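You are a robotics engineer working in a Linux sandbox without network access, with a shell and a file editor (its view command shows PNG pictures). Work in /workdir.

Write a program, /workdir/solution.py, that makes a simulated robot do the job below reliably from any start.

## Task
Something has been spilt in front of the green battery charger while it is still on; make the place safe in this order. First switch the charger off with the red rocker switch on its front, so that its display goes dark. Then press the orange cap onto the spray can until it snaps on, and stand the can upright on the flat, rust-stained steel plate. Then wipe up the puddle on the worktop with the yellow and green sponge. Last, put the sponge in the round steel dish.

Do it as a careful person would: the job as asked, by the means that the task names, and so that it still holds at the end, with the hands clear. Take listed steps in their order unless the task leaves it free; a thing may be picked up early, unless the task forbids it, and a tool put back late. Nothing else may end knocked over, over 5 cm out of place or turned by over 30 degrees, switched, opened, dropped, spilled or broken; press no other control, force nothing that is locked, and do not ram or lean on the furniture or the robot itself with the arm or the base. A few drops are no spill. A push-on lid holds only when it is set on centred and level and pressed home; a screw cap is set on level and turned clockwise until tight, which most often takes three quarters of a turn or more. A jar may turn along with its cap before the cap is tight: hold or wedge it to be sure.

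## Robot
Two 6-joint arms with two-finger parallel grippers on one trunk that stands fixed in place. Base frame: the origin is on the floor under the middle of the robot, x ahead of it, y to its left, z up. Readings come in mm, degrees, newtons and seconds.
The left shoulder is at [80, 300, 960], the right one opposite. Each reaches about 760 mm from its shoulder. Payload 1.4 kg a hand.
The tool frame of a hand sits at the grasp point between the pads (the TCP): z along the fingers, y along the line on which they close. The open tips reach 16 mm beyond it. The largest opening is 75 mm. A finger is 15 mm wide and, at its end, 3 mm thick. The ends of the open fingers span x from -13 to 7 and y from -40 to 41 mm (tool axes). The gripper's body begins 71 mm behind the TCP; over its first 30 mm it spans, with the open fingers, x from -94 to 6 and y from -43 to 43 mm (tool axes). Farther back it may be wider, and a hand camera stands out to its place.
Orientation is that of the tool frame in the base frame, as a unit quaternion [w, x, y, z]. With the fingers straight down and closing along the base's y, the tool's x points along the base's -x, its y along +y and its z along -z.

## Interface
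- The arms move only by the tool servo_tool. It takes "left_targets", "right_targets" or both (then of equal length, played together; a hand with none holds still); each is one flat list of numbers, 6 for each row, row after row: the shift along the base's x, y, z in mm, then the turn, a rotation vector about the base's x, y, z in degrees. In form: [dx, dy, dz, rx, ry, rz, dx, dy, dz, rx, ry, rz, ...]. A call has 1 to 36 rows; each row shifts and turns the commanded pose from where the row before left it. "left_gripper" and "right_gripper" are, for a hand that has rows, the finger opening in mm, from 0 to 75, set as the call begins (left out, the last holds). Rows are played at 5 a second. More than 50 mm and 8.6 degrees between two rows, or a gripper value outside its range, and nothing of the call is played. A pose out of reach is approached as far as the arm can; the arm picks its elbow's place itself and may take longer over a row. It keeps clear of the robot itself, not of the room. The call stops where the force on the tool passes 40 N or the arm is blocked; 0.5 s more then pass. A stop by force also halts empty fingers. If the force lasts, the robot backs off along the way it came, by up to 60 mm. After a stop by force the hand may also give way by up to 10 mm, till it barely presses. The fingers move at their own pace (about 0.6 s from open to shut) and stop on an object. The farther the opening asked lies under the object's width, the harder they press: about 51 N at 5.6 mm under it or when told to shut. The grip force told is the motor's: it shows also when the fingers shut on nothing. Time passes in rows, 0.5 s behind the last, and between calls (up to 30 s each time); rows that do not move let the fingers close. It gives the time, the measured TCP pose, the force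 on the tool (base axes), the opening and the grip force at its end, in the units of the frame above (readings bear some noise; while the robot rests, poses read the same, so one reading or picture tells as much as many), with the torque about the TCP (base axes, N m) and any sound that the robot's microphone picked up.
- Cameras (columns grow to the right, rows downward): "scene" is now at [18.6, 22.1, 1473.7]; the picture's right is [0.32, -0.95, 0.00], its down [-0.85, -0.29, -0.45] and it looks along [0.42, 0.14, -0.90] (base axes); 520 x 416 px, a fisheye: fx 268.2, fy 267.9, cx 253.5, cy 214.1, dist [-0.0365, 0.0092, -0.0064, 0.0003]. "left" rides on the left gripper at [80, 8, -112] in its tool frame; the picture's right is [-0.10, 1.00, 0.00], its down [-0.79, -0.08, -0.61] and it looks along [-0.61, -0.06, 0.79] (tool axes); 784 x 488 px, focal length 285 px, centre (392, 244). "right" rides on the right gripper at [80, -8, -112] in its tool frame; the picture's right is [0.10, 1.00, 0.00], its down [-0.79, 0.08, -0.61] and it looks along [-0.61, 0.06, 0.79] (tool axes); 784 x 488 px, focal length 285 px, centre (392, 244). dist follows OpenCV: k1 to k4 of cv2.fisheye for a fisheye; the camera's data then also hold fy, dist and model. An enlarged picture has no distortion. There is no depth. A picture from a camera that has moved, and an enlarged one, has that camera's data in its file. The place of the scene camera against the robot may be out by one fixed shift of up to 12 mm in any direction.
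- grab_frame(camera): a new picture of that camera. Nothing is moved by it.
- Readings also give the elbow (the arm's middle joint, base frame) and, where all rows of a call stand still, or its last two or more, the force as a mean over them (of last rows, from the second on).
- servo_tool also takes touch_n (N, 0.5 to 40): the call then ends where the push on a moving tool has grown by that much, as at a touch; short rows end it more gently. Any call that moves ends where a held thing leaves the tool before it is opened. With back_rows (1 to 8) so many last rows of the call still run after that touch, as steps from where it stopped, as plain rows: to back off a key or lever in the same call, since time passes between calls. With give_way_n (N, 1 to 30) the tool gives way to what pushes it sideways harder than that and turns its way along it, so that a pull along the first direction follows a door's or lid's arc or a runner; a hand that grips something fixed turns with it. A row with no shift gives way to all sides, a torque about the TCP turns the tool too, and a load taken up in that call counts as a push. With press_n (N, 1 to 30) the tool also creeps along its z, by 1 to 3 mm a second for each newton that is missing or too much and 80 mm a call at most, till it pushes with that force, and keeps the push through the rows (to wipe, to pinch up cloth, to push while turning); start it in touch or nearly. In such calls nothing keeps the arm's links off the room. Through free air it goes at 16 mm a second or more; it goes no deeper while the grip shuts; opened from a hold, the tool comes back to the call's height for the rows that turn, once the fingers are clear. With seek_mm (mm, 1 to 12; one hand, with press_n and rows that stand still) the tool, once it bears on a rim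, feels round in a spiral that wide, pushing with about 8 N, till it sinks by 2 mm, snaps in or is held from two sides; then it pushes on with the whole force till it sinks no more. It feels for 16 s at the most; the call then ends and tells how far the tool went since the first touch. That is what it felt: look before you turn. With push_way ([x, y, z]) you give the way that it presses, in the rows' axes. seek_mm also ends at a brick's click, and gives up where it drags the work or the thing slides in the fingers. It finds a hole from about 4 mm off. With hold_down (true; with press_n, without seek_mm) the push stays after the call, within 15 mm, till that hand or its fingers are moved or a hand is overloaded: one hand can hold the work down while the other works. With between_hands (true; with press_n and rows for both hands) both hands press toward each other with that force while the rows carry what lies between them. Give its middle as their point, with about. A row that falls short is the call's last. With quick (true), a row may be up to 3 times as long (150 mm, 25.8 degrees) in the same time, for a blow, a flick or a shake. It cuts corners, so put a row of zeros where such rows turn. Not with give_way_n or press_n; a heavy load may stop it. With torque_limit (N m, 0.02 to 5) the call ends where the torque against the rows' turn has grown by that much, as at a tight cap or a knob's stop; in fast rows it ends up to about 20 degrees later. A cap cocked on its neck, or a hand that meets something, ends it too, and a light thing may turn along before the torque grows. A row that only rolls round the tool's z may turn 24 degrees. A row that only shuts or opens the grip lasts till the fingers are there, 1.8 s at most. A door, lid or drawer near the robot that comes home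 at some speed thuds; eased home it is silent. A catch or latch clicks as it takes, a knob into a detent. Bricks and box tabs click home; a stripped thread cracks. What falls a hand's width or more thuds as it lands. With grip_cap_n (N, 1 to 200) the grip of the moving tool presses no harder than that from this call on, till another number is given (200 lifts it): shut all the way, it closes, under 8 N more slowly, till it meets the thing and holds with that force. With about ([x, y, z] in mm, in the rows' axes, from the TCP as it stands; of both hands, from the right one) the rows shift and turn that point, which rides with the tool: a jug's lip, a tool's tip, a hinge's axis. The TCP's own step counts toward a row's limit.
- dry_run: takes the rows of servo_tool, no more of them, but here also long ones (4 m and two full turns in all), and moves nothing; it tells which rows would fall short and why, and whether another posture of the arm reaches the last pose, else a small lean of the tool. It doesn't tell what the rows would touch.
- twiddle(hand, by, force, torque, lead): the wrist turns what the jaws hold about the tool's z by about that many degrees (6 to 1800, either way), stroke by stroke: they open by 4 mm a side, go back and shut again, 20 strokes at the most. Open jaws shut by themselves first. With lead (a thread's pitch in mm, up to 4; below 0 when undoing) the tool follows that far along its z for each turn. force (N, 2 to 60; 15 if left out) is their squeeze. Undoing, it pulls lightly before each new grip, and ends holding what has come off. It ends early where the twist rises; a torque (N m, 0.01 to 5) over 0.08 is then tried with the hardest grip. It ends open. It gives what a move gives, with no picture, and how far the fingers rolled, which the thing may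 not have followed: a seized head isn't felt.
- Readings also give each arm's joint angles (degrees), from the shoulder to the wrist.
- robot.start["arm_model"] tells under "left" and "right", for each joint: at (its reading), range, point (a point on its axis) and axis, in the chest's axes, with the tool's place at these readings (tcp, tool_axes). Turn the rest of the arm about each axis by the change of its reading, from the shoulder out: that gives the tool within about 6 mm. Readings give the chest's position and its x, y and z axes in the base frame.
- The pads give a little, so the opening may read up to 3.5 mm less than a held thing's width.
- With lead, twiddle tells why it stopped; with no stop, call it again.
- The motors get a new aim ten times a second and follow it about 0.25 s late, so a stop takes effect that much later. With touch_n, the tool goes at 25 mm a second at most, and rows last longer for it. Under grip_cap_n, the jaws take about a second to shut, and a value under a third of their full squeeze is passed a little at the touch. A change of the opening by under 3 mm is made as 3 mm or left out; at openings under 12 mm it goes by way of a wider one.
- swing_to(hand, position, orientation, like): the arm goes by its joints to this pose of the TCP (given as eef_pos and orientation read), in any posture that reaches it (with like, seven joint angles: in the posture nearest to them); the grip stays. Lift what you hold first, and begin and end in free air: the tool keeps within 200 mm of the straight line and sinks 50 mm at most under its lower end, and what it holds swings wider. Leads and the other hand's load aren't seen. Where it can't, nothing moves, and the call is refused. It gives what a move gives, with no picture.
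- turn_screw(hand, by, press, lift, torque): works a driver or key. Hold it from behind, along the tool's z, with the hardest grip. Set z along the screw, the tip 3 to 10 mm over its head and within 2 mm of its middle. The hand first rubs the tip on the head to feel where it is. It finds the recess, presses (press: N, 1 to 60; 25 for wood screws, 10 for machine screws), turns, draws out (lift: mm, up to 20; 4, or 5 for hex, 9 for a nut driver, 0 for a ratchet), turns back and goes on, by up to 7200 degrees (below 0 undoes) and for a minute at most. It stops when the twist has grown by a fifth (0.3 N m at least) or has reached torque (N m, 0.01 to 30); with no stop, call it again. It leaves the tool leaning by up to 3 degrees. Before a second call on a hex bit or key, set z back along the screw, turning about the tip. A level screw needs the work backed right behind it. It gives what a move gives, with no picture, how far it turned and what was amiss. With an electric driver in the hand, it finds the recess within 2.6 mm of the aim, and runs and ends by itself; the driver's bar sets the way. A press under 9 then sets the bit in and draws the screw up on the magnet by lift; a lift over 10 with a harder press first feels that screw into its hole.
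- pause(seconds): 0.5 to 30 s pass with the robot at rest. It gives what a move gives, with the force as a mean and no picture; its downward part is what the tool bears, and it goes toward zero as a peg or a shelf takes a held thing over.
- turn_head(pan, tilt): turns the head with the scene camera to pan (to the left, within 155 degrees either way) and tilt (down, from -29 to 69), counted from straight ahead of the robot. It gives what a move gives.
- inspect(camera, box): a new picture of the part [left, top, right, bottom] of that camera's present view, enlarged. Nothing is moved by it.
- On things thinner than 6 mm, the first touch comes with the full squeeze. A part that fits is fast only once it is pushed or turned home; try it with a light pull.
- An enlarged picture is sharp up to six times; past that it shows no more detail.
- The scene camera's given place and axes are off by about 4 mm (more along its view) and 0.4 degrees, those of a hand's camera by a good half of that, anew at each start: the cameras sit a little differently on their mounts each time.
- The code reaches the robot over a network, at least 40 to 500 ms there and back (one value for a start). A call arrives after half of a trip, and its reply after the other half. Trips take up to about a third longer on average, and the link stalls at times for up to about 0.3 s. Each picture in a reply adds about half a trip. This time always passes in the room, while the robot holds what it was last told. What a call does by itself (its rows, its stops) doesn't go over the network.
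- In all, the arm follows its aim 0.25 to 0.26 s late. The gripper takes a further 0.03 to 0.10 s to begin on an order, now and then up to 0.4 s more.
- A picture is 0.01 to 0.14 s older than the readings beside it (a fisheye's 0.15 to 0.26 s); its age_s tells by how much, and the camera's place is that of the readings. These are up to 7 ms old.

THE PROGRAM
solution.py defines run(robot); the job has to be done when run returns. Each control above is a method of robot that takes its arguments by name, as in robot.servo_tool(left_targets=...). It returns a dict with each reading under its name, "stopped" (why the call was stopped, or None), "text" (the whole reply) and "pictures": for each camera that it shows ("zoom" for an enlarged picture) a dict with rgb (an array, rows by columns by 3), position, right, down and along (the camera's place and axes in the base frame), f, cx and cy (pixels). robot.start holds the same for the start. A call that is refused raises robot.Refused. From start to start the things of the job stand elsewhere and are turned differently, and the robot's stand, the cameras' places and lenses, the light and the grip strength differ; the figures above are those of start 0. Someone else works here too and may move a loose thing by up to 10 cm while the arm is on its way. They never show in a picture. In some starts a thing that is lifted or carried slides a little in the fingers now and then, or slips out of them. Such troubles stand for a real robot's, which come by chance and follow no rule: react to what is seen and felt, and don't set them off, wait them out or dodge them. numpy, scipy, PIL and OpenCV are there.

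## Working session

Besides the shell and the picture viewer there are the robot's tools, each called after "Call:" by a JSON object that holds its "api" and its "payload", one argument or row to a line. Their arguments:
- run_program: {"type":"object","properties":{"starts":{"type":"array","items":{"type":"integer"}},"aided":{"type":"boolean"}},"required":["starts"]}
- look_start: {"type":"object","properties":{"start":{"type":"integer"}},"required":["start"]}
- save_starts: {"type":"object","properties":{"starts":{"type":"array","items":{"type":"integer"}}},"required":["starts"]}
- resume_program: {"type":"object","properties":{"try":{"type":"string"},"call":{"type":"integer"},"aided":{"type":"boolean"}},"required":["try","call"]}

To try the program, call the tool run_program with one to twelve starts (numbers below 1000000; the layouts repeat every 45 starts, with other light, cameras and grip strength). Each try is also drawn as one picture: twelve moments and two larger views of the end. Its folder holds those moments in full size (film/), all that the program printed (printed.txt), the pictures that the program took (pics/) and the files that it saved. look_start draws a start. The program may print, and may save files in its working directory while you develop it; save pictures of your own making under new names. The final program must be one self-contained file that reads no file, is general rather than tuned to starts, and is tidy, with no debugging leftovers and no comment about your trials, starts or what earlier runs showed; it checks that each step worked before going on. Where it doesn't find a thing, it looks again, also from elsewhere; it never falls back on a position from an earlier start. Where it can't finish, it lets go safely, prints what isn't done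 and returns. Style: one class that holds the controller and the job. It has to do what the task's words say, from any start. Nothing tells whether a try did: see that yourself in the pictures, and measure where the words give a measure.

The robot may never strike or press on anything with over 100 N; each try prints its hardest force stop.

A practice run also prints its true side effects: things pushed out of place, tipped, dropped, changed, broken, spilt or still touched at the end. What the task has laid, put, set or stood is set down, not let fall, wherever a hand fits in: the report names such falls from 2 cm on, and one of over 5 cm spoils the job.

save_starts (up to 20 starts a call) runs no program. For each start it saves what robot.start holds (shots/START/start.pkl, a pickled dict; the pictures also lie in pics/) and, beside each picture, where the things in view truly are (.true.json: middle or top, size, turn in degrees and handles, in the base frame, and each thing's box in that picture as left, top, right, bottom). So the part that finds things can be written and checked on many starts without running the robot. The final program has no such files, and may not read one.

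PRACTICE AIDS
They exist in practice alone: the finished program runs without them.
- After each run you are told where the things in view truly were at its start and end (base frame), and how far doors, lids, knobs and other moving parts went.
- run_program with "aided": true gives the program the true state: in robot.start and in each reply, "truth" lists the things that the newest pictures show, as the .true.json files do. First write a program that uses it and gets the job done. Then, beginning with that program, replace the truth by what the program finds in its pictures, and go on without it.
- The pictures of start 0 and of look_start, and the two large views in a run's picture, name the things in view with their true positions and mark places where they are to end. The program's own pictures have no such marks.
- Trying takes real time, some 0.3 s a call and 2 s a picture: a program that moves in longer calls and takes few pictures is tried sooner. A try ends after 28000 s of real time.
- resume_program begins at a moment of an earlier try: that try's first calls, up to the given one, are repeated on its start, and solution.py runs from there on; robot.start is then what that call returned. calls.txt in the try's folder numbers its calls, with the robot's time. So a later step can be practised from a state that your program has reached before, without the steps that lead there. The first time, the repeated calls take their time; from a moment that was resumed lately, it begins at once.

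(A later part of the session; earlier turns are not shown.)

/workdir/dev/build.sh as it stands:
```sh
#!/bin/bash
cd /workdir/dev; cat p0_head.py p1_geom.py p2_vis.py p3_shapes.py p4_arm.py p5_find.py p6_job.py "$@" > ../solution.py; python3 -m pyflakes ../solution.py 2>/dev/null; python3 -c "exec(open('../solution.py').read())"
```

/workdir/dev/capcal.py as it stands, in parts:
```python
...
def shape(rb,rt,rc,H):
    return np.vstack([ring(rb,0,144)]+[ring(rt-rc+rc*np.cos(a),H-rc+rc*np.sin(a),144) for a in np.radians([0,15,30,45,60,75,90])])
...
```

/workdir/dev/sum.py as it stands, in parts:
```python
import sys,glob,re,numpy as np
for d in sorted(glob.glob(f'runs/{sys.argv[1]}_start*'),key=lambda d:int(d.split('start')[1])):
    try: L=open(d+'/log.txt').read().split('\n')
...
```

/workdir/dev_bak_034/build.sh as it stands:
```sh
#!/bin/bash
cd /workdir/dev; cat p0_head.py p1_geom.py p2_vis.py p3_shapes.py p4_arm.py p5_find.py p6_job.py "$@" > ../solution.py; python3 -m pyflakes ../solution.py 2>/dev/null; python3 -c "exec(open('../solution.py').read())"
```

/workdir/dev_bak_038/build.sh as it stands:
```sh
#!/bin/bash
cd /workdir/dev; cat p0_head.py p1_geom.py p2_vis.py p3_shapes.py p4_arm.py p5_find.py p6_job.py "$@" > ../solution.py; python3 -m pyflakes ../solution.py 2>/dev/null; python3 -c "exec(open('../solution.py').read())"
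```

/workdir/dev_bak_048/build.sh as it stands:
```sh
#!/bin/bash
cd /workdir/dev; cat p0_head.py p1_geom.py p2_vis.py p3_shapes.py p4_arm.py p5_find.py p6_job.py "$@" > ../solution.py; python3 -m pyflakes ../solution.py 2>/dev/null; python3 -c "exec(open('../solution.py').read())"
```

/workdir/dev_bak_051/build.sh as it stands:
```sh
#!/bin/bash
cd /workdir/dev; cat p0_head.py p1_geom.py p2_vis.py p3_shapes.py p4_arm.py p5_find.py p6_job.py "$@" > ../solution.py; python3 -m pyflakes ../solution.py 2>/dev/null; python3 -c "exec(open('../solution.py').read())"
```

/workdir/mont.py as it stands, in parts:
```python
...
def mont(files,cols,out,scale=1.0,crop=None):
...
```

```bash
cd /workdir; dev/build.sh; wc -l solution.py; awk 'length>120' solution.py | wc -l; grep -nE "open\(|pickle|truth|imwrite|save|print\(" solution.py; grep -nE "^class |^def run" solution.py; sed -n 1,60p solution.py; cp solution.py final_054.py
```

```text
1484 solution.py
0
1460:            print(f"Trouble: {trouble}.")
1478:                print("Not done: " + "; ".join(steps) + ".")
1480:        print("The job is done.")
639:class Job:
1483:def run(robot):
"""Switches the charger off, caps the spray can and stands it on the plate, wipes up the puddle and stows the sponge.

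The scene camera finds the things. Close to each, the hand's own camera corrects the hand's pose. The arms are
soft, so a force is exerted by commanding the pose to which the joints would give way under it.
"""
import contextlib
import re

import cv2
import numpy as np
from scipy.ndimage import uniform_filter1d
from scipy.spatial.transform import Rotation

UP = np.array([0.0, 0.0, 1.0])
SIDE = {"left": 1.0, "right": -1.0}
HEAD_POSES = (0, 45), (20, 35), (-20, 35)

# From the wrist to the shoulder: N m per radian, and the degrees by which friction makes a joint trail.
JOINT_STIFFNESS = np.array([10, 10, 10, 80, 80, 80])
JOINT_LAG = np.array([0.25, 0.3, 0.45, 0.45, 0.4, 0.18])
BIAS_LIMIT = np.array([16, 16, 20, 3, 3, 3])
# By so many mm the leaning hand pushes the sponge outward as it sets it down.
SPONGE_CREEP = 6.0

# The things' sizes in mm; heights count from the worktop.
WORKTOP = 910.0
CAP_RADIUS, CAP_HEIGHT, CAP_GRIP, CAP_SEAT = 32.4, 44.6, 29.0, 130.0
CAN_RADIUS, CAN_HEIGHT, BAND_TOP = 32.1, 162.0, 126.0
CAN_GRIP, CAN_LIFT, CAN_WEIGHT = 114.0, 27.0, 1.8
CHARGER_SIZE, ROCKER_PLACE = (150.0, 220.0, 132.0), np.array([-85.0, -60.0, 69.0])
PLATE_SIZE = (150.0, 110.0, 12.0)
SPONGE_SIZE, SPONGE_SEAM, SPONGE_GRIP = (94.0, 64.0, 32.0), 25.0, 21.0
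DISH_RADIUS, DISH_HEIGHT, DISH_FLOOR = 74.0, 42.0, 14.0

# Hue, its spread and the least saturation of each colour.
COLOURS = {"orange": (22, 12, 0.5), "pale orange": (18, 17, 0.15), "red": (-2, 16, 0.4), "teal": (168, 26, 0.18),
           "green": (140, 52, 0.055), "yellow": (51, 16, 0.33), "wood": (29, 16, 0.45),
           "rust": (6, 20, 0.18), "steel": (225, 70, 0.035), "glow": (-10, 22, 0.15)}


# ---------------------------------------------------------------- geometry

def unit(v):
    v = np.asarray(v, float)
    return v / np.maximum(np.linalg.norm(v, axis=-1, keepdims=True), 1e-9)


def turn(vector):
    """Rotation matrix of a rotation vector in degrees."""
    return Rotation.from_rotvec(vector, degrees=True).as_matrix()


def turn_between(old, new):
    """Rotation vector, in degrees, that takes one set of axes to another."""
    return Rotation.from_matrix(new @ old.T).as_rotvec(degrees=True)


def step_between(old, new):
    """The shift and the turn from one pose to another, as one row."""
    return np.r_[new[0] - old[0], turn_between(old[1], new[1])]
```

Call:
{"api": "run_program", "payload": {
  "starts": [194,195,196,197,198,199,200,201,202,203,204,205]
}}

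```text
start 194: the program ran to its end; ended at 387 s after 199 calls; force stops 0; side effects: none; picture: runs/054_start194/film.png
truly, at the start (base frame, mm): charger switch middle [669.0, 130.0, 979.0], turned to 12.0 degrees (shut -12.0, open 12.0); brake cleaner can middle [553.0, 181.0, 991.0], turned -4.0 degrees; steel plate middle [570.0, 315.0, 916.0], turned 0.0 degrees; sponge middle [528.0, -247.0, 926.0]; steel parts dish middle [634.0, -416.0, 931.0], turned -26.0 degrees; lid middle [550.0, 90.0, 933.0], turned -90.0 degrees; socket case lid middle [621.0, 584.0, 920.0], turned to -0.0 degrees (shut 180.0, open 0.0); sixth drawer middle [660.0, 530.0, 757.0], slid to 0.0 (shut 0.0, open 420.0); battery charger middle [750.0, 190.0, 997.0], turned -90.0 degrees; black charger lead middle [780.0, 186.0, 915.0]; red charger lead middle [767.0, 137.0, 921.0]; seventh drawer middle [660.0, -1.0, 757.0], slid to 0.0 (shut 0.0, open 420.0)
truly, at the end (base frame, mm): charger switch middle [669.0, 130.0, 977.0], turned to -12.0 degrees (shut -12.0, open 12.0); brake cleaner can middle [575.0, 317.0, 1003.0], turned 12.0 degrees; steel plate middle [570.0, 315.0, 916.0], turned 0.0 degrees; sponge middle [637.0, -416.0, 940.0]; steel parts dish middle [634.0, -416.0, 931.0], turned -26.0 degrees; lid middle [575.0, 317.0, 1075.0], turned -128.0 degrees; socket case lid middle [621.0, 584.0, 920.0], turned to -0.0 degrees (shut 180.0, open 0.0)
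truly, parts that move: charger switch turns from -12 (shut) to 12 (open) degrees: 12 at the start, -12 to 12 on the way, -12 at the end; socket case lid turns from 180 (shut) to 0 (open) degrees: -0 at the start, -0 to -0 on the way, -0 at the end; sixth drawer slides from 0 (shut) to 420 (open) mm: 0 at the start, 0 to 0 on the way, 0 at the end; seventh drawer slides from 0 (shut) to 420 (open) mm: 0 at the start, 0 to 0 on the way, 0 at the end; nail slides from 0 (shut) to 32 (open) mm: 0 at the start, 0 to 0 on the way, 0 at the end; eighth drawer slides from 0 (shut) to 420 (open) mm: 0 at the start, 0 to 0 on the way, 0 at the end; boost switch turns from -12 (shut) to 12 (open) degrees: -12 at the start, -12 to -12 on the way, -12 at the end; air switch turns from -12 (shut) to 12 (open) degrees: -12 at the start, -12 to -12 on the way, -12 at the end
The job is done.

start 195: the program ran to its end; ended at 265 s after 191 calls; force stops 0; side effects: none; picture: runs/054_start195/film.png
truly, at the start (base frame, mm): charger switch middle [719.0, 180.0, 979.0], turned to 12.0 degrees (shut -12.0, open 12.0); brake cleaner can middle [619.0, 261.0, 991.0], turned 0.0 degrees; steel plate middle [591.0, 374.0, 916.0], turned 176.0 degrees; sponge middle [575.0, -263.0, 926.0]; steel parts dish middle [711.0, -317.0, 931.0], turned -91.0 degrees; lid middle [600.0, 140.0, 933.0], turned -90.0 degrees; eighth drawer middle [710.0, -505.0, 757.0], slid to 0.0 (shut 0.0, open 420.0); battery charger middle [800.0, 240.0, 997.0], turned -90.0 degrees; seventh drawer middle [710.0, 49.0, 757.0], slid to 0.0 (shut 0.0, open 420.0); socket case lid middle [671.0, 634.0, 920.0], turned to -0.0 degrees (shut 180.0, open 0.0); red charger lead middle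 [817.0, 187.0, 921.0]; black charger lead middle [830.0, 236.0, 915.0]; sixth drawer middle [710.0, 580.0, 757.0], slid to 0.0 (shut 0.0, open 420.0)
truly, at the end (base frame, mm): charger switch middle [719.0, 180.0, 977.0], turned to -12.0 degrees (shut -12.0, open 12.0); brake cleaner can middle [592.0, 366.0, 1003.0], turned 12.0 degrees; steel plate middle [591.0, 374.0, 916.0], turned 176.0 degrees; sponge middle [713.0, -316.0, 940.0]; steel parts dish middle [711.0, -317.0, 931.0], turned -91.0 degrees; lid middle [592.0, 366.0, 1075.0], turned -66.0 degrees
truly, parts that move: charger switch turns from -12 (shut) to 12 (open) degrees: 12 at the start, -12 to 12 on the way, -12 at the end; eighth drawer slides from 0 (shut) to 420 (open) mm: 0 at the start, 0 to 0 on the way, 0 at the end; seventh drawer slides from 0 (shut) to 420 (open) mm: 0 at the start, 0 to 0 on the way, 0 at the end; socket case lid turns from 180 (shut) to 0 (open) degrees: -0 at the start, -0 to -0 on the way, -0 at the end; sixth drawer slides from 0 (shut) to 420 (open) mm: 0 at the start, 0 to 0 on the way, 0 at the end; nail slides from 0 (shut) to 32 (open) mm: 0 at the start, 0 to 0 on the way, 0 at the end; boost switch turns from -12 (shut) to 12 (open) degrees: -12 at the start, -12 to -12 on the way, -12 at the end; air switch turns from -12 (shut) to 12 (open) degrees: -12 at the start, -12 to -12 on the way, -12 at the end
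The job is done.

start 196: the program ran to its end; ended at 323 s after 232 calls; force stops 0; side effects: none; picture: runs/054_start196/film.png
truly, at the start (base frame, mm): charger switch middle [719.0, 130.0, 979.0], turned to 12.0 degrees (shut -12.0, open 12.0); brake cleaner can middle [563.0, 204.0, 991.0], turned 165.0 degrees; steel plate middle [620.0, 315.0, 916.0], turned 0.0 degrees; sponge middle [578.0, -299.0, 926.0]; steel parts dish middle [715.0, -356.0, 931.0], turned -91.0 degrees; lid middle [600.0, 90.0, 933.0], turned -90.0 degrees; socket case lid middle [671.0, 584.0, 920.0], turned to -0.0 degrees (shut 180.0, open 0.0); sixth drawer middle [710.0, 530.0, 757.0], slid to 0.0 (shut 0.0, open 420.0); eighth drawer middle [710.0, -555.0, 757.0], slid to 0.0 (shut 0.0, open 420.0); battery charger middle [800.0, 190.0, 997.0], turned -90.0 degrees; black charger lead middle [830.0, 186.0, 915.0]
truly, at the end (base frame, mm): charger switch middle [719.0, 130.0, 977.0], turned to -12.0 degrees (shut -12.0, open 12.0); brake cleaner can middle [619.0, 307.0, 1003.0], turned 174.0 degrees; steel plate middle [620.0, 315.0, 916.0], turned 0.0 degrees; sponge middle [713.0, -358.0, 940.0]; steel parts dish middle [715.0, -356.0, 931.0], turned -91.0 degrees; lid middle [619.0, 307.0, 1075.0], turned -104.0 degrees
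truly, parts that move: charger switch turns from -12 (shut) to 12 (open) degrees: 12 at the start, -12 to 12 on the way, -12 at the end; socket case lid turns from 180 (shut) to 0 (open) degrees: -0 at the start, -0 to -0 on the way, -0 at the end; sixth drawer slides from 0 (shut) to 420 (open) mm: 0 at the start, 0 to 0 on the way, 0 at the end; eighth drawer slides from 0 (shut) to 420 (open) mm: 0 at the start, 0 to 0 on the way, 0 at the end; seventh drawer slides from 0 (shut) to 420 (open) mm: 0 at the start, 0 to 0 on the way, 0 at the end; nail slides from 0 (shut) to 32 (open) mm: 0 at the start, 0 to 0 on the way, 0 at the end; boost switch turns from -12 (shut) to 12 (open) degrees: -12 at the start, -12 to -12 on the way, -12 at the end; air switch turns from -12 (shut) to 12 (open) degrees: -12 at the start, -12 to -12 on the way, -12 at the end
Trouble: the cap seems to have been moved.
The job is done.

start 197: the program ran to its end; ended at 317 s after 225 calls; force stops 0; side effects: none; picture: runs/054_start197/film.png
truly, at the start (base frame, mm): charger switch middle [669.0, 230.0, 979.0], turned to 12.0 degrees (shut -12.0, open 12.0); brake cleaner can middle [619.0, 291.0, 991.0], turned -113.0 degrees; steel plate middle [570.0, 415.0, 916.0], turned 0.0 degrees; sponge middle [533.0, -204.0, 926.0]; steel parts dish middle [667.0, -273.0, 931.0], turned -88.0 degrees; lid middle [550.0, 190.0, 933.0], turned -90.0 degrees; eighth drawer middle [660.0, -455.0, 757.0], slid to 0.0 (shut 0.0, open 420.0); seventh drawer middle [660.0, 99.0, 757.0], slid to 0.0 (shut 0.0, open 420.0); battery charger middle [750.0, 290.0, 997.0], turned -90.0 degrees; red charger lead middle [767.0, 237.0, 921.0]; black charger lead middle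 [780.0, 286.0, 915.0]; air chuck middle [775.0, -442.0, 919.0], turned -180.0 degrees; black charger clamp middle [755.0, 83.0, 919.0], turned 180.0 degrees; red charger clamp middle [785.0, 102.0, 937.0], turned -167.0 degrees; sixth drawer middle [660.0, 630.0, 757.0], slid to 0.0 (shut 0.0, open 420.0); air hose middle [841.0, -275.0, 916.0]
truly, at the end (base frame, mm): charger switch middle [669.0, 230.0, 977.0], turned to -12.0 degrees (shut -12.0, open 12.0); brake cleaner can middle [576.0, 424.0, 1003.0], turned -99.0 degrees; steel plate middle [570.0, 415.0, 916.0], turned 0.0 degrees; sponge middle [670.0, -276.0, 940.0]; steel parts dish middle [667.0, -273.0, 931.0], turned -88.0 degrees; lid middle [576.0, 424.0, 1075.0], turned -62.0 degrees
truly, parts that move: charger switch turns from -12 (shut) to 12 (open) degrees: 12 at the start, -12 to 12 on the way, -12 at the end; eighth drawer slides from 0 (shut) to 420 (open) mm: 0 at the start, 0 to 0 on the way, 0 at the end; seventh drawer slides from 0 (shut) to 420 (open) mm: 0 at the start, 0 to 0 on the way, 0 at the end; sixth drawer slides from 0 (shut) to 420 (open) mm: 0 at the start, 0 to 0 on the way, 0 at the end; socket case lid turns from 180 (shut) to 0 (open) degrees: -0 at the start, -0 to -0 on the way, -0 at the end; nail slides from 0 (shut) to 32 (open) mm: 0 at the start, 0 to 0 on the way, 0 at the end; air switch turns from -12 (shut) to 12 (open) degrees: -12 at the start, -12 to -12 on the way, -12 at the end; light button slides from 0 (shut) to 2 (open) mm: -0 at the start, -0 to -0 on the way, -0 at the end
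The job is done.

start 198: the program ran to its end; ended at 293 s after 214 calls; force stops 0; side effects: none; picture: runs/054_start198/film.png
truly, at the start (base frame, mm): charger switch middle [619.0, 130.0, 979.0], turned to 12.0 degrees (shut -12.0, open 12.0); brake cleaner can middle [547.0, 173.0, 991.0], turned -172.0 degrees; steel plate middle [526.0, 317.0, 916.0], turned -179.0 degrees; sponge middle [584.0, -261.0, 926.0]; steel parts dish middle [572.0, -413.0, 931.0], turned -94.0 degrees; lid middle [500.0, 90.0, 933.0], turned -90.0 degrees; socket case lid middle [571.0, 584.0, 920.0], turned to -0.0 degrees (shut 180.0, open 0.0); sixth drawer middle [610.0, 530.0, 757.0], slid to 0.0 (shut 0.0, open 420.0); eighth drawer middle [610.0, -555.0, 757.0], slid to 0.0 (shut 0.0, open 420.0); battery charger middle [700.0, 190.0, 997.0], turned -90.0 degrees; black charger lead middle [730.0, 186.0, 915.0]; red charger lead middle [717.0, 137.0, 921.0]; seventh drawer middle [610.0, -1.0, 757.0], slid to 0.0 (shut 0.0, open 420.0)
truly, at the end (base frame, mm): charger switch middle [619.0, 130.0, 977.0], turned to -12.0 degrees (shut -12.0, open 12.0); brake cleaner can middle [523.0, 318.0, 1003.0], turned -154.0 degrees; steel plate middle [526.0, 317.0, 916.0], turned -179.0 degrees; sponge middle [575.0, -412.0, 940.0]; steel parts dish middle [572.0, -413.0, 931.0], turned -94.0 degrees; lid middle [523.0, 318.0, 1075.0], turned -100.0 degrees; socket case lid middle [571.0, 584.0, 920.0], turned to -0.0 degrees (shut 180.0, open 0.0)
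truly, parts that move: charger switch turns from -12 (shut) to 12 (open) degrees: 12 at the start, -12 to 12 on the way, -12 at the end; socket case lid turns from 180 (shut) to 0 (open) degrees: -0 at the start, -0 to -0 on the way, -0 at the end; sixth drawer slides from 0 (shut) to 420 (open) mm: 0 at the start, 0 to 0 on the way, 0 at the end; eighth drawer slides from 0 (shut) to 420 (open) mm: 0 at the start, 0 to 0 on the way, 0 at the end; seventh drawer slides from 0 (shut) to 420 (open) mm: 0 at the start, 0 to 0 on the way, 0 at the end; nail slides from 0 (shut) to 32 (open) mm: 0 at the start, 0 to 0 on the way, 0 at the end; test button slides from 0 (shut) to 2 (open) mm: -0 at the start, -0 to -0 on the way, -0 at the end; light button slides from 0 (shut) to 2 (open) mm: -0 at the start, -0 to -0 on the way, -0 at the end
The job is done.

start 199: the program ran to its end; ended at 337 s after 190 calls; force stops 0; side effects: none; picture: runs/054_start199/film.png
truly, at the start (base frame, mm): charger switch middle [669.0, 130.0, 979.0], turned to 12.0 degrees (shut -12.0, open 12.0); brake cleaner can middle [570.0, 184.0, 991.0], turned 86.0 degrees; steel plate middle [570.0, 315.0, 916.0], turned 0.0 degrees; sponge middle [545.0, -266.0, 926.0]; steel parts dish middle [621.0, -428.0, 931.0], turned 32.0 degrees; lid middle [550.0, 90.0, 933.0], turned -90.0 degrees; socket case lid middle [621.0, 584.0, 920.0], turned to -0.0 degrees (shut 180.0, open 0.0); sixth drawer middle [660.0, 530.0, 757.0], slid to 0.0 (shut 0.0, open 420.0); battery charger middle [750.0, 190.0, 997.0], turned -90.0 degrees; eighth drawer middle [660.0, -555.0, 757.0], slid to 0.0 (shut 0.0, open 420.0); black charger lead middle [780.0, 186.0, 915.0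]; red charger lead middle [767.0, 137.0, 921.0]; 13 mm wrench middle [816.0, -210.0, 914.0], turned 10.0 degrees; seventh drawer middle [660.0, -1.0, 757.0], slid to 0.0 (shut 0.0, open 420.0); air hose middle [841.0, -375.0, 916.0]; air chuck middle [775.0, -542.0, 919.0], turned -180.0 degrees
truly, at the end (base frame, mm): charger switch middle [669.0, 130.0, 977.0], turned to -12.0 degrees (shut -12.0, open 12.0); brake cleaner can middle [572.0, 315.0, 1003.0], turned 103.0 degrees; steel plate middle [570.0, 315.0, 916.0], turned 0.0 degrees; sponge middle [620.0, -425.0, 940.0]; steel parts dish middle [621.0, -428.0, 931.0], turned 32.0 degrees; lid middle [572.0, 315.0, 1075.0], turned -113.0 degrees; socket case lid middle [621.0, 584.0, 920.0], turned to -0.0 degrees (shut 180.0, open 0.0)
truly, parts that move: charger switch turns from -12 (shut) to 12 (open) degrees: 12 at the start, -12 to 12 on the way, -12 at the end; socket case lid turns from 180 (shut) to 0 (open) degrees: -0 at the start, -0 to -0 on the way, -0 at the end; sixth drawer slides from 0 (shut) to 420 (open) mm: 0 at the start, 0 to 0 on the way, 0 at the end; eighth drawer slides from 0 (shut) to 420 (open) mm: 0 at the start, 0 to 0 on the way, 0 at the end; seventh drawer slides from 0 (shut) to 420 (open) mm: 0 at the start, 0 to 0 on the way, 0 at the end; nail slides from 0 (shut) to 32 (open) mm: 0 at the start, 0 to 0 on the way, 0 at the end; boost switch turns from -12 (shut) to 12 (open) degrees: -12 at the start, -12 to -12 on the way, -12 at the end; air switch turns from -12 (shut) to 12 (open) degrees: -12 at the start, -12 to -12 on the way, -12 at the end
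The job is done.

start 200: the program ran to its end; ended at 309 s after 190 calls; force stops 0; side effects: none; picture: runs/054_start200/film.png
truly, at the start (base frame, mm): charger switch middle [669.0, 180.0, 979.0], turned to 12.0 degrees (shut -12.0, open 12.0); brake cleaner can middle [554.0, 231.0, 991.0], turned 57.0 degrees; steel plate middle [570.0, 365.0, 916.0], turned 0.0 degrees; sponge middle [518.0, -276.0, 926.0]; steel parts dish middle [660.0, -280.0, 931.0], turned -90.0 degrees; lid middle [550.0, 140.0, 933.0], turned -90.0 degrees; battery charger middle [750.0, 240.0, 997.0], turned -90.0 degrees; seventh drawer middle [660.0, 49.0, 757.0], slid to 0.0 (shut 0.0, open 420.0); red charger lead middle [767.0, 187.0, 921.0]; black charger lead middle [780.0, 236.0, 915.0]; socket case lid middle [621.0, 634.0, 920.0], turned to -0.0 degrees (shut 180.0, open 0.0); sixth drawer middle [660.0, 580.0, 757.0], slid to 0.0 (shut 0.0, open 420.0); eighth drawer middle [660.0, -505.0, 757.0], slid to 0.0 (shut 0.0, open 420.0); black charger clamp middle [755.0, 33.0, 919.0], turned 180.0 degrees
truly, at the end (base frame, mm): charger switch middle [669.0, 180.0, 977.0], turned to -12.0 degrees (shut -12.0, open 12.0); brake cleaner can middle [571.0, 359.0, 1003.0], turned 73.0 degrees; steel plate middle [570.0, 365.0, 916.0], turned 0.0 degrees; sponge middle [668.0, -280.0, 940.0]; steel parts dish middle [660.0, -280.0, 931.0], turned -90.0 degrees; lid middle [571.0, 359.0, 1075.0], turned -126.0 degrees; socket case lid middle [621.0, 634.0, 920.0], turned to -0.0 degrees (shut 180.0, open 0.0)
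truly, parts that move: charger switch turns from -12 (shut) to 12 (open) degrees: 12 at the start, -12 to 12 on the way, -12 at the end; seventh drawer slides from 0 (shut) to 420 (open) mm: 0 at the start, 0 to 0 on the way, 0 at the end; socket case lid turns from 180 (shut) to 0 (open) degrees: -0 at the start, -0 to -0 on the way, -0 at the end; sixth drawer slides from 0 (shut) to 420 (open) mm: 0 at the start, 0 to 0 on the way, 0 at the end; eighth drawer slides from 0 (shut) to 420 (open) mm: 0 at the start, 0 to 0 on the way, 0 at the end; nail slides from 0 (shut) to 32 (open) mm: 0 at the start, 0 to 0 on the way, 0 at the end; air switch turns from -12 (shut) to 12 (open) degrees: -12 at the start, -12 to -12 on the way, -12 at the end; boost switch turns from -12 (shut) to 12 (open) degrees: -12 at the start, -12 to -12 on the way, -12 at the end
The job is done.

start 201: the program ran to its end; ended at 258 s after 186 calls; force stops 0; side effects: none; picture: runs/054_start201/film.png
truly, at the start (base frame, mm): charger switch middle [719.0, 180.0, 979.0], turned to 12.0 degrees (shut -12.0, open 12.0); brake cleaner can middle [626.0, 240.0, 991.0], turned 120.0 degrees; steel plate middle [620.0, 365.0, 916.0], turned 0.0 degrees; sponge middle [555.0, -202.0, 926.0]; steel parts dish middle [710.0, -340.0, 931.0], turned -94.0 degrees; lid middle [600.0, 140.0, 933.0], turned -90.0 degrees; eighth drawer middle [710.0, -505.0, 757.0], slid to 0.0 (shut 0.0, open 420.0); battery charger middle [800.0, 240.0, 997.0], turned -90.0 degrees; seventh drawer middle [710.0, 49.0, 757.0], slid to 0.0 (shut 0.0, open 420.0); socket case lid middle [671.0, 634.0, 920.0], turned to -0.0 degrees (shut 180.0, open 0.0); red charger lead middle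 [817.0, 187.0, 921.0]; black charger lead middle [830.0, 236.0, 915.0]; sixth drawer middle [710.0, 580.0, 757.0], slid to 0.0 (shut 0.0, open 420.0)
truly, at the end (base frame, mm): charger switch middle [719.0, 180.0, 977.0], turned to -12.0 degrees (shut -12.0, open 12.0); brake cleaner can middle [628.0, 372.0, 1003.0], turned 134.0 degrees; steel plate middle [620.0, 365.0, 916.0], turned 0.0 degrees; sponge middle [718.0, -342.0, 940.0]; steel parts dish middle [710.0, -340.0, 931.0], turned -94.0 degrees; lid middle [628.0, 372.0, 1075.0], turned -76.0 degrees
truly, parts that move: charger switch turns from -12 (shut) to 12 (open) degrees: 12 at the start, -12 to 12 on the way, -12 at the end; eighth drawer slides from 0 (shut) to 420 (open) mm: 0 at the start, 0 to 0 on the way, 0 at the end; seventh drawer slides from 0 (shut) to 420 (open) mm: 0 at the start, 0 to 0 on the way, 0 at the end; socket case lid turns from 180 (shut) to 0 (open) degrees: -0 at the start, -0 to -0 on the way, -0 at the end; sixth drawer slides from 0 (shut) to 420 (open) mm: 0 at the start, 0 to 0 on the way, 0 at the end; nail slides from 0 (shut) to 32 (open) mm: 0 at the start, 0 to 0 on the way, 0 at the end; air switch turns from -12 (shut) to 12 (open) degrees: -12 at the start, -12 to -12 on the way, -12 at the end; light button slides from 0 (shut) to 2 (open) mm: -0 at the start, -0 to -0 on the way, -0 at the end
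The job is done.

start 202: the program ran to its end; ended at 401 s after 216 calls; force stops 0; side effects: none; picture: runs/054_start202/film.png
truly, at the start (base frame, mm): charger switch middle [619.0, 180.0, 979.0], turned to 12.0 degrees (shut -12.0, open 12.0); brake cleaner can middle [571.0, 238.0, 991.0], turned 166.0 degrees; steel plate middle [516.0, 375.0, 916.0], turned 2.0 degrees; sponge middle [582.0, -204.0, 926.0]; steel parts dish middle [527.0, -360.0, 931.0], turned 176.0 degrees; lid middle [500.0, 140.0, 933.0], turned -90.0 degrees; eighth drawer middle [610.0, -505.0, 757.0], slid to 0.0 (shut 0.0, open 420.0); battery charger middle [700.0, 240.0, 997.0], turned -90.0 degrees; seventh drawer middle [610.0, 49.0, 757.0], slid to 0.0 (shut 0.0, open 420.0); red charger lead middle [717.0, 187.0, 921.0]; socket case lid middle [571.0, 634.0, 920.0], turned to -0.0 degrees (shut 180.0, open 0.0); black charger lead middle [730.0, 236.0, 915.0]; sixth drawer middle [610.0, 580.0, 757.0], slid to 0.0 (shut 0.0, open 420.0)
truly, at the end (base frame, mm): charger switch middle [620.0, 179.0, 977.0], turned to -11.9 degrees (shut -12.0, open 12.0); brake cleaner can middle [524.0, 374.0, 1003.0], turned -175.0 degrees; steel plate middle [516.0, 375.0, 916.0], turned 2.0 degrees; sponge middle [528.0, -359.0, 940.0]; steel parts dish middle [527.0, -360.0, 931.0], turned 177.0 degrees; lid middle [524.0, 374.0, 1075.0], turned -62.0 degrees; socket case lid middle [571.0, 634.0, 920.0], turned to -0.0 degrees (shut 180.0, open 0.0)
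truly, parts that move: charger switch turns from -12 (shut) to 12 (open) degrees: 12 at the start, -12 to 12 on the way, -11.9 at the end; eighth drawer slides from 0 (shut) to 420 (open) mm: 0 at the start, 0 to 0 on the way, 0 at the end; seventh drawer slides from 0 (shut) to 420 (open) mm: 0 at the start, 0 to 0 on the way, 0 at the end; socket case lid turns from 180 (shut) to 0 (open) degrees: -0 at the start, -0 to -0 on the way, -0 at the end; sixth drawer slides from 0 (shut) to 420 (open) mm: 0 at the start, 0 to 0 on the way, 0 at the end; nail slides from 0 (shut) to 32 (open) mm: 0 at the start, 0 to 0 on the way, 0 at the end; test button slides from 0 (shut) to 2 (open) mm: -0 at the start, -0 to -0 on the way, -0 at the end; light button slides from 0 (shut) to 2 (open) mm: -0 at the start, -0 to -0 on the way, -0 at the end
The job is done.

start 203: the program ran to its end; ended at 303 s after 215 calls; force stops 0; side effects: none; picture: runs/054_start203/film.png
truly, at the start (base frame, mm): charger switch middle [669.0, 180.0, 979.0], turned to 12.0 degrees (shut -12.0, open 12.0); brake cleaner can middle [507.0, 232.0, 991.0], turned 140.0 degrees; steel plate middle [570.0, 365.0, 916.0], turned 0.0 degrees; sponge middle [515.0, -325.0, 926.0]; steel parts dish middle [660.0, -280.0, 931.0], turned -90.0 degrees; lid middle [550.0, 140.0, 933.0], turned -90.0 degrees; eighth drawer middle [660.0, -505.0, 757.0], slid to 0.0 (shut 0.0, open 420.0)
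truly, at the end (base frame, mm): charger switch middle [669.0, 180.0, 977.0], turned to -12.0 degrees (shut -12.0, open 12.0); brake cleaner can middle [576.0, 372.0, 1003.0], turned 158.0 degrees; steel plate middle [570.0, 365.0, 916.0], turned 0.0 degrees; sponge middle [666.0, -276.0, 940.0]; steel parts dish middle [660.0, -280.0, 931.0], turned -90.0 degrees; lid middle [576.0, 372.0, 1075.0], turned -114.0 degrees; socket case lid middle [621.0, 634.0, 920.0], turned to -0.0 degrees (shut 180.0, open 0.0)
truly, parts that move: charger switch turns from -12 (shut) to 12 (open) degrees: 12 at the start, -12 to 12 on the way, -12 at the end; eighth drawer slides from 0 (shut) to 420 (open) mm: 0 at the start, 0 to 0 on the way, 0 at the end; seventh drawer slides from 0 (shut) to 420 (open) mm: 0 at the start, 0 to 0 on the way, 0 at the end; socket case lid turns from 180 (shut) to 0 (open) degrees: -0 at the start, -0 to -0 on the way, -0 at the end; nail slides from 0 (shut) to 32 (open) mm: 0 at the start, 0 to 0 on the way, 0 at the end; sixth drawer slides from 0 (shut) to 420 (open) mm: 0 at the start, 0 to 0 on the way, 0 at the end; air switch turns from -12 (shut) to 12 (open) degrees: -12 at the start, -12 to -12 on the way, -12 at the end; boost switch turns from -12 (shut) to 12 (open) degrees: -12 at the start, -12 to -12 on the way, -12 at the end
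The job is done.

start 204: the program ran to its end; ended at 297 s after 187 calls; force stops 0; side effects: none; picture: runs/054_start204/film.png
truly, at the start (base frame, mm): charger switch middle [669.0, 180.0, 979.0], turned to 12.0 degrees (shut -12.0, open 12.0); brake cleaner can middle [547.0, 240.0, 991.0], turned -57.0 degrees; steel plate middle [570.0, 365.0, 916.0], turned 0.0 degrees; sponge middle [517.0, -231.0, 926.0]; steel parts dish middle [660.0, -280.0, 931.0], turned -90.0 degrees; lid middle [550.0, 140.0, 933.0], turned -90.0 degrees; eighth drawer middle [660.0, -505.0, 757.0], slid to 0.0 (shut 0.0, open 420.0)
truly, at the end (base frame, mm): charger switch middle [669.0, 180.0, 977.0], turned to -12.0 degrees (shut -12.0, open 12.0); brake cleaner can middle [570.0, 368.0, 1003.0], turned -43.0 degrees; steel plate middle [570.0, 365.0, 916.0], turned 0.0 degrees; sponge middle [656.0, -279.0, 940.0]; steel parts dish middle [660.0, -280.0, 931.0], turned -90.0 degrees; lid middle [570.0, 368.0, 1075.0], turned -109.0 degrees; socket case lid middle [621.0, 634.0, 920.0], turned to -0.0 degrees (shut 180.0, open 0.0)
truly, parts that move: charger switch turns from -12 (shut) to 12 (open) degrees: 12 at the start, -12 to 12 on the way, -12 at the end; eighth drawer slides from 0 (shut) to 420 (open) mm: 0 at the start, 0 to 0 on the way, 0 at the end; socket case lid turns from 180 (shut) to 0 (open) degrees: -0 at the start, -0 to -0 on the way, -0 at the end; seventh drawer slides from 0 (shut) to 420 (open) mm: 0 at the start, 0 to 0 on the way, 0 at the end; nail slides from 0 (shut) to 32 (open) mm: 0 at the start, 0 to 0 on the way, 0 at the end; sixth drawer slides from 0 (shut) to 420 (open) mm: 0 at the start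, 0 to 0 on the way, 0 at the end; test button slides from 0 (shut) to 2 (open) mm: -0 at the start, -0 to -0 on the way, -0 at the end; air switch turns from -12 (shut) to 12 (open) degrees: -12 at the start, -12 to -12 on the way, -12 at the end
The job is done.

start 205: the program ran to its end; ended at 336 s after 182 calls; force stops 0; side effects: none; picture: runs/054_start205/film.png
truly, at the start (base frame, mm): charger switch middle [619.0, 180.0, 979.0], turned to 12.0 degrees (shut -12.0, open 12.0); brake cleaner can middle [552.0, 255.0, 991.0], turned -11.0 degrees; steel plate middle [520.0, 365.0, 916.0], turned 0.0 degrees; sponge middle [456.0, -258.0, 926.0]; steel parts dish middle [610.0, -280.0, 931.0], turned -90.0 degrees; lid middle [500.0, 140.0, 933.0], turned -90.0 degrees; eighth drawer middle [610.0, -505.0, 757.0], slid to 0.0 (shut 0.0, open 420.0); battery charger middle [700.0, 240.0, 997.0], turned -90.0 degrees; seventh drawer middle [610.0, 49.0, 757.0], slid to 0.0 (shut 0.0, open 420.0); red charger lead middle [717.0, 187.0, 921.0]; black charger lead middle [730.0, 236.0, 915.0]; socket case lid middle [571.0, 634.0, 920.0], turned to -0.0 degrees (shut 180.0, open 0.0); sixth drawer middle [610.0, 580.0, 757.0], slid to 0.0 (shut 0.0, open 420.0)
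truly, at the end (base frame, mm): charger switch middle [619.0, 180.0, 977.0], turned to -12.0 degrees (shut -12.0, open 12.0); brake cleaner can middle [524.0, 361.0, 1003.0], turned 2.0 degrees; steel plate middle [520.0, 365.0, 916.0], turned 0.0 degrees; sponge middle [615.0, -280.0, 940.0]; steel parts dish middle [610.0, -280.0, 931.0], turned -90.0 degrees; lid middle [524.0, 361.0, 1075.0], turned -63.0 degrees; socket case lid middle [571.0, 634.0, 920.0], turned to -0.0 degrees (shut 180.0, open 0.0)
truly, parts that move: charger switch turns from -12 (shut) to 12 (open) degrees: 12 at the start, -12 to 12 on the way, -12 at the end; eighth drawer slides from 0 (shut) to 420 (open) mm: 0 at the start, 0 to 0 on the way, 0 at the end; seventh drawer slides from 0 (shut) to 420 (open) mm: 0 at the start, 0 to 0 on the way, 0 at the end; socket case lid turns from 180 (shut) to 0 (open) degrees: -0 at the start, -0 to -0 on the way, -0 at the end; sixth drawer slides from 0 (shut) to 420 (open) mm: 0 at the start, 0 to 0 on the way, 0 at the end; nail slides from 0 (shut) to 32 (open) mm: 0 at the start, 0 to 0 on the way, 0 at the end; air switch turns from -12 (shut) to 12 (open) degrees: -12 at the start, -12 to -12 on the way, -12 at the end; boost switch turns from -12 (shut) to 12 (open) degrees: -12 at the start, -12 to -12 on the way, -12 at the end
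The job is done.
```

```bash
cd /workdir; ls runs/054_start194 runs/054_start194/film; ls runs/054_start194/pics | tail -8; cat mont.py; python3 -c "
from PIL import Image; import glob
for f in sorted(glob.glob('runs/054_start194/film/*png')): print(f, Image.open(f).size)"
```

```text
runs/054_start194:
calls.txt
film
film.png
pics
printed.txt
solution.py

runs/054_start194/film:
00_0s.png
01_26s.png
02_53s.png
03_79s.png
04_104s.png
05_133s.png
06_158s.png
07_196s.png
08_237s.png
09_285s.png
10_342s.png
11_387s.png
229_scene.json
229_scene.png
230_zoom.json
230_zoom.png
231_zoom.json
231_zoom.png
232_zoom.json
232_zoom.png
import cv2,numpy as np,sys
def mont(files,cols,out,scale=1.0,crop=None):
    ims=[]
    for f in files:
        im=cv2.imread(f) if isinstance(f,str) else f
        if crop: im=im[crop[1]:crop[3],crop[0]:crop[2]]
        if scale!=1: im=cv2.resize(im,None,fx=scale,fy=scale,interpolation=cv2.INTER_CUBIC if scale>1 else cv2.INTER_AREA)
        ims.append(im)
    H=max(i.shape[0] for i in ims);W=max(i.shape[1] for i in ims)
    rows=(len(ims)+cols-1)//cols
    M=np.zeros((rows*H,cols*W,3),np.uint8)
    for k,im in enumerate(ims):
        M[k//cols*H:k//cols*H+im.shape[0],k%cols*W:k%cols*W+im.shape[1]]=im
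    cv2.imwrite(out,M)
if __name__=='__main__':
    mont(sys.argv[4:],int(sys.argv[2]),sys.argv[1],float(sys.argv[3]))
runs/054_start194/film/00_0s.png (640, 400)
runs/054_start194/film/01_26s.png (640, 400)
runs/054_start194/film/02_53s.png (640, 400)
runs/054_start194/film/03_79s.png (640, 400)
runs/054_start194/film/04_104s.png (640, 400)
runs/054_start194/film/05_133s.png (640, 400)
runs/054_start194/film/06_158s.png (640, 400)
runs/054_start194/film/07_196s.png (640, 400)
runs/054_start194/film/08_237s.png (640, 400)
runs/054_start194/film/09_285s.png (640, 400)
runs/054_start194/film/10_342s.png (640, 400)
runs/054_start194/film/11_387s.png (640, 400)
```

View /workdir/runs/054_start196/film.png

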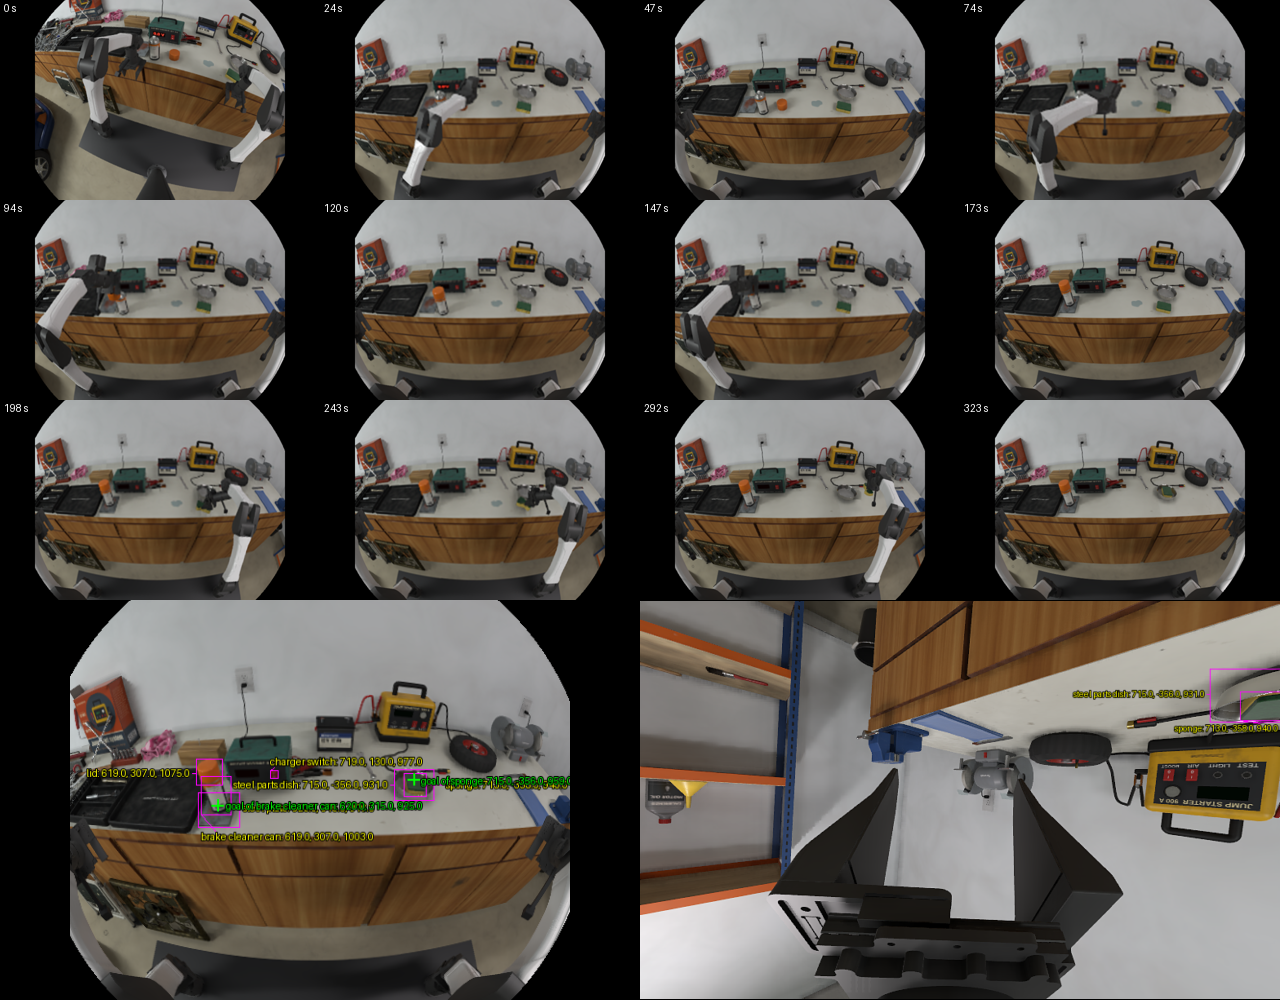

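```bash
cd /workdir; cat > dev/ends.py <<'E'
import sys,glob,cv2,numpy as np
sys.path.insert(0,'.')
from mont import mont
ims=[]
for d in sorted(glob.glob(f'runs/{sys.argv[1]}_start*')):
    z=sorted(glob.glob(d+'/pics/*_zoom.png'))[-3]
    im=cv2.imread(z); im=cv2.resize(im,(520,int(520*im.shape[0]/im.shape[1])),interpolation=cv2.INTER_AREA)
    cv2.putText(im,d[-3:],(5,22),0,0.8,(0,0,255),2); ims.append(im[:430])
mont(ims,3,f'ends_{sys.argv[1]}.png')
E
python3 dev/ends.py 054
```

```text
(no output)
```

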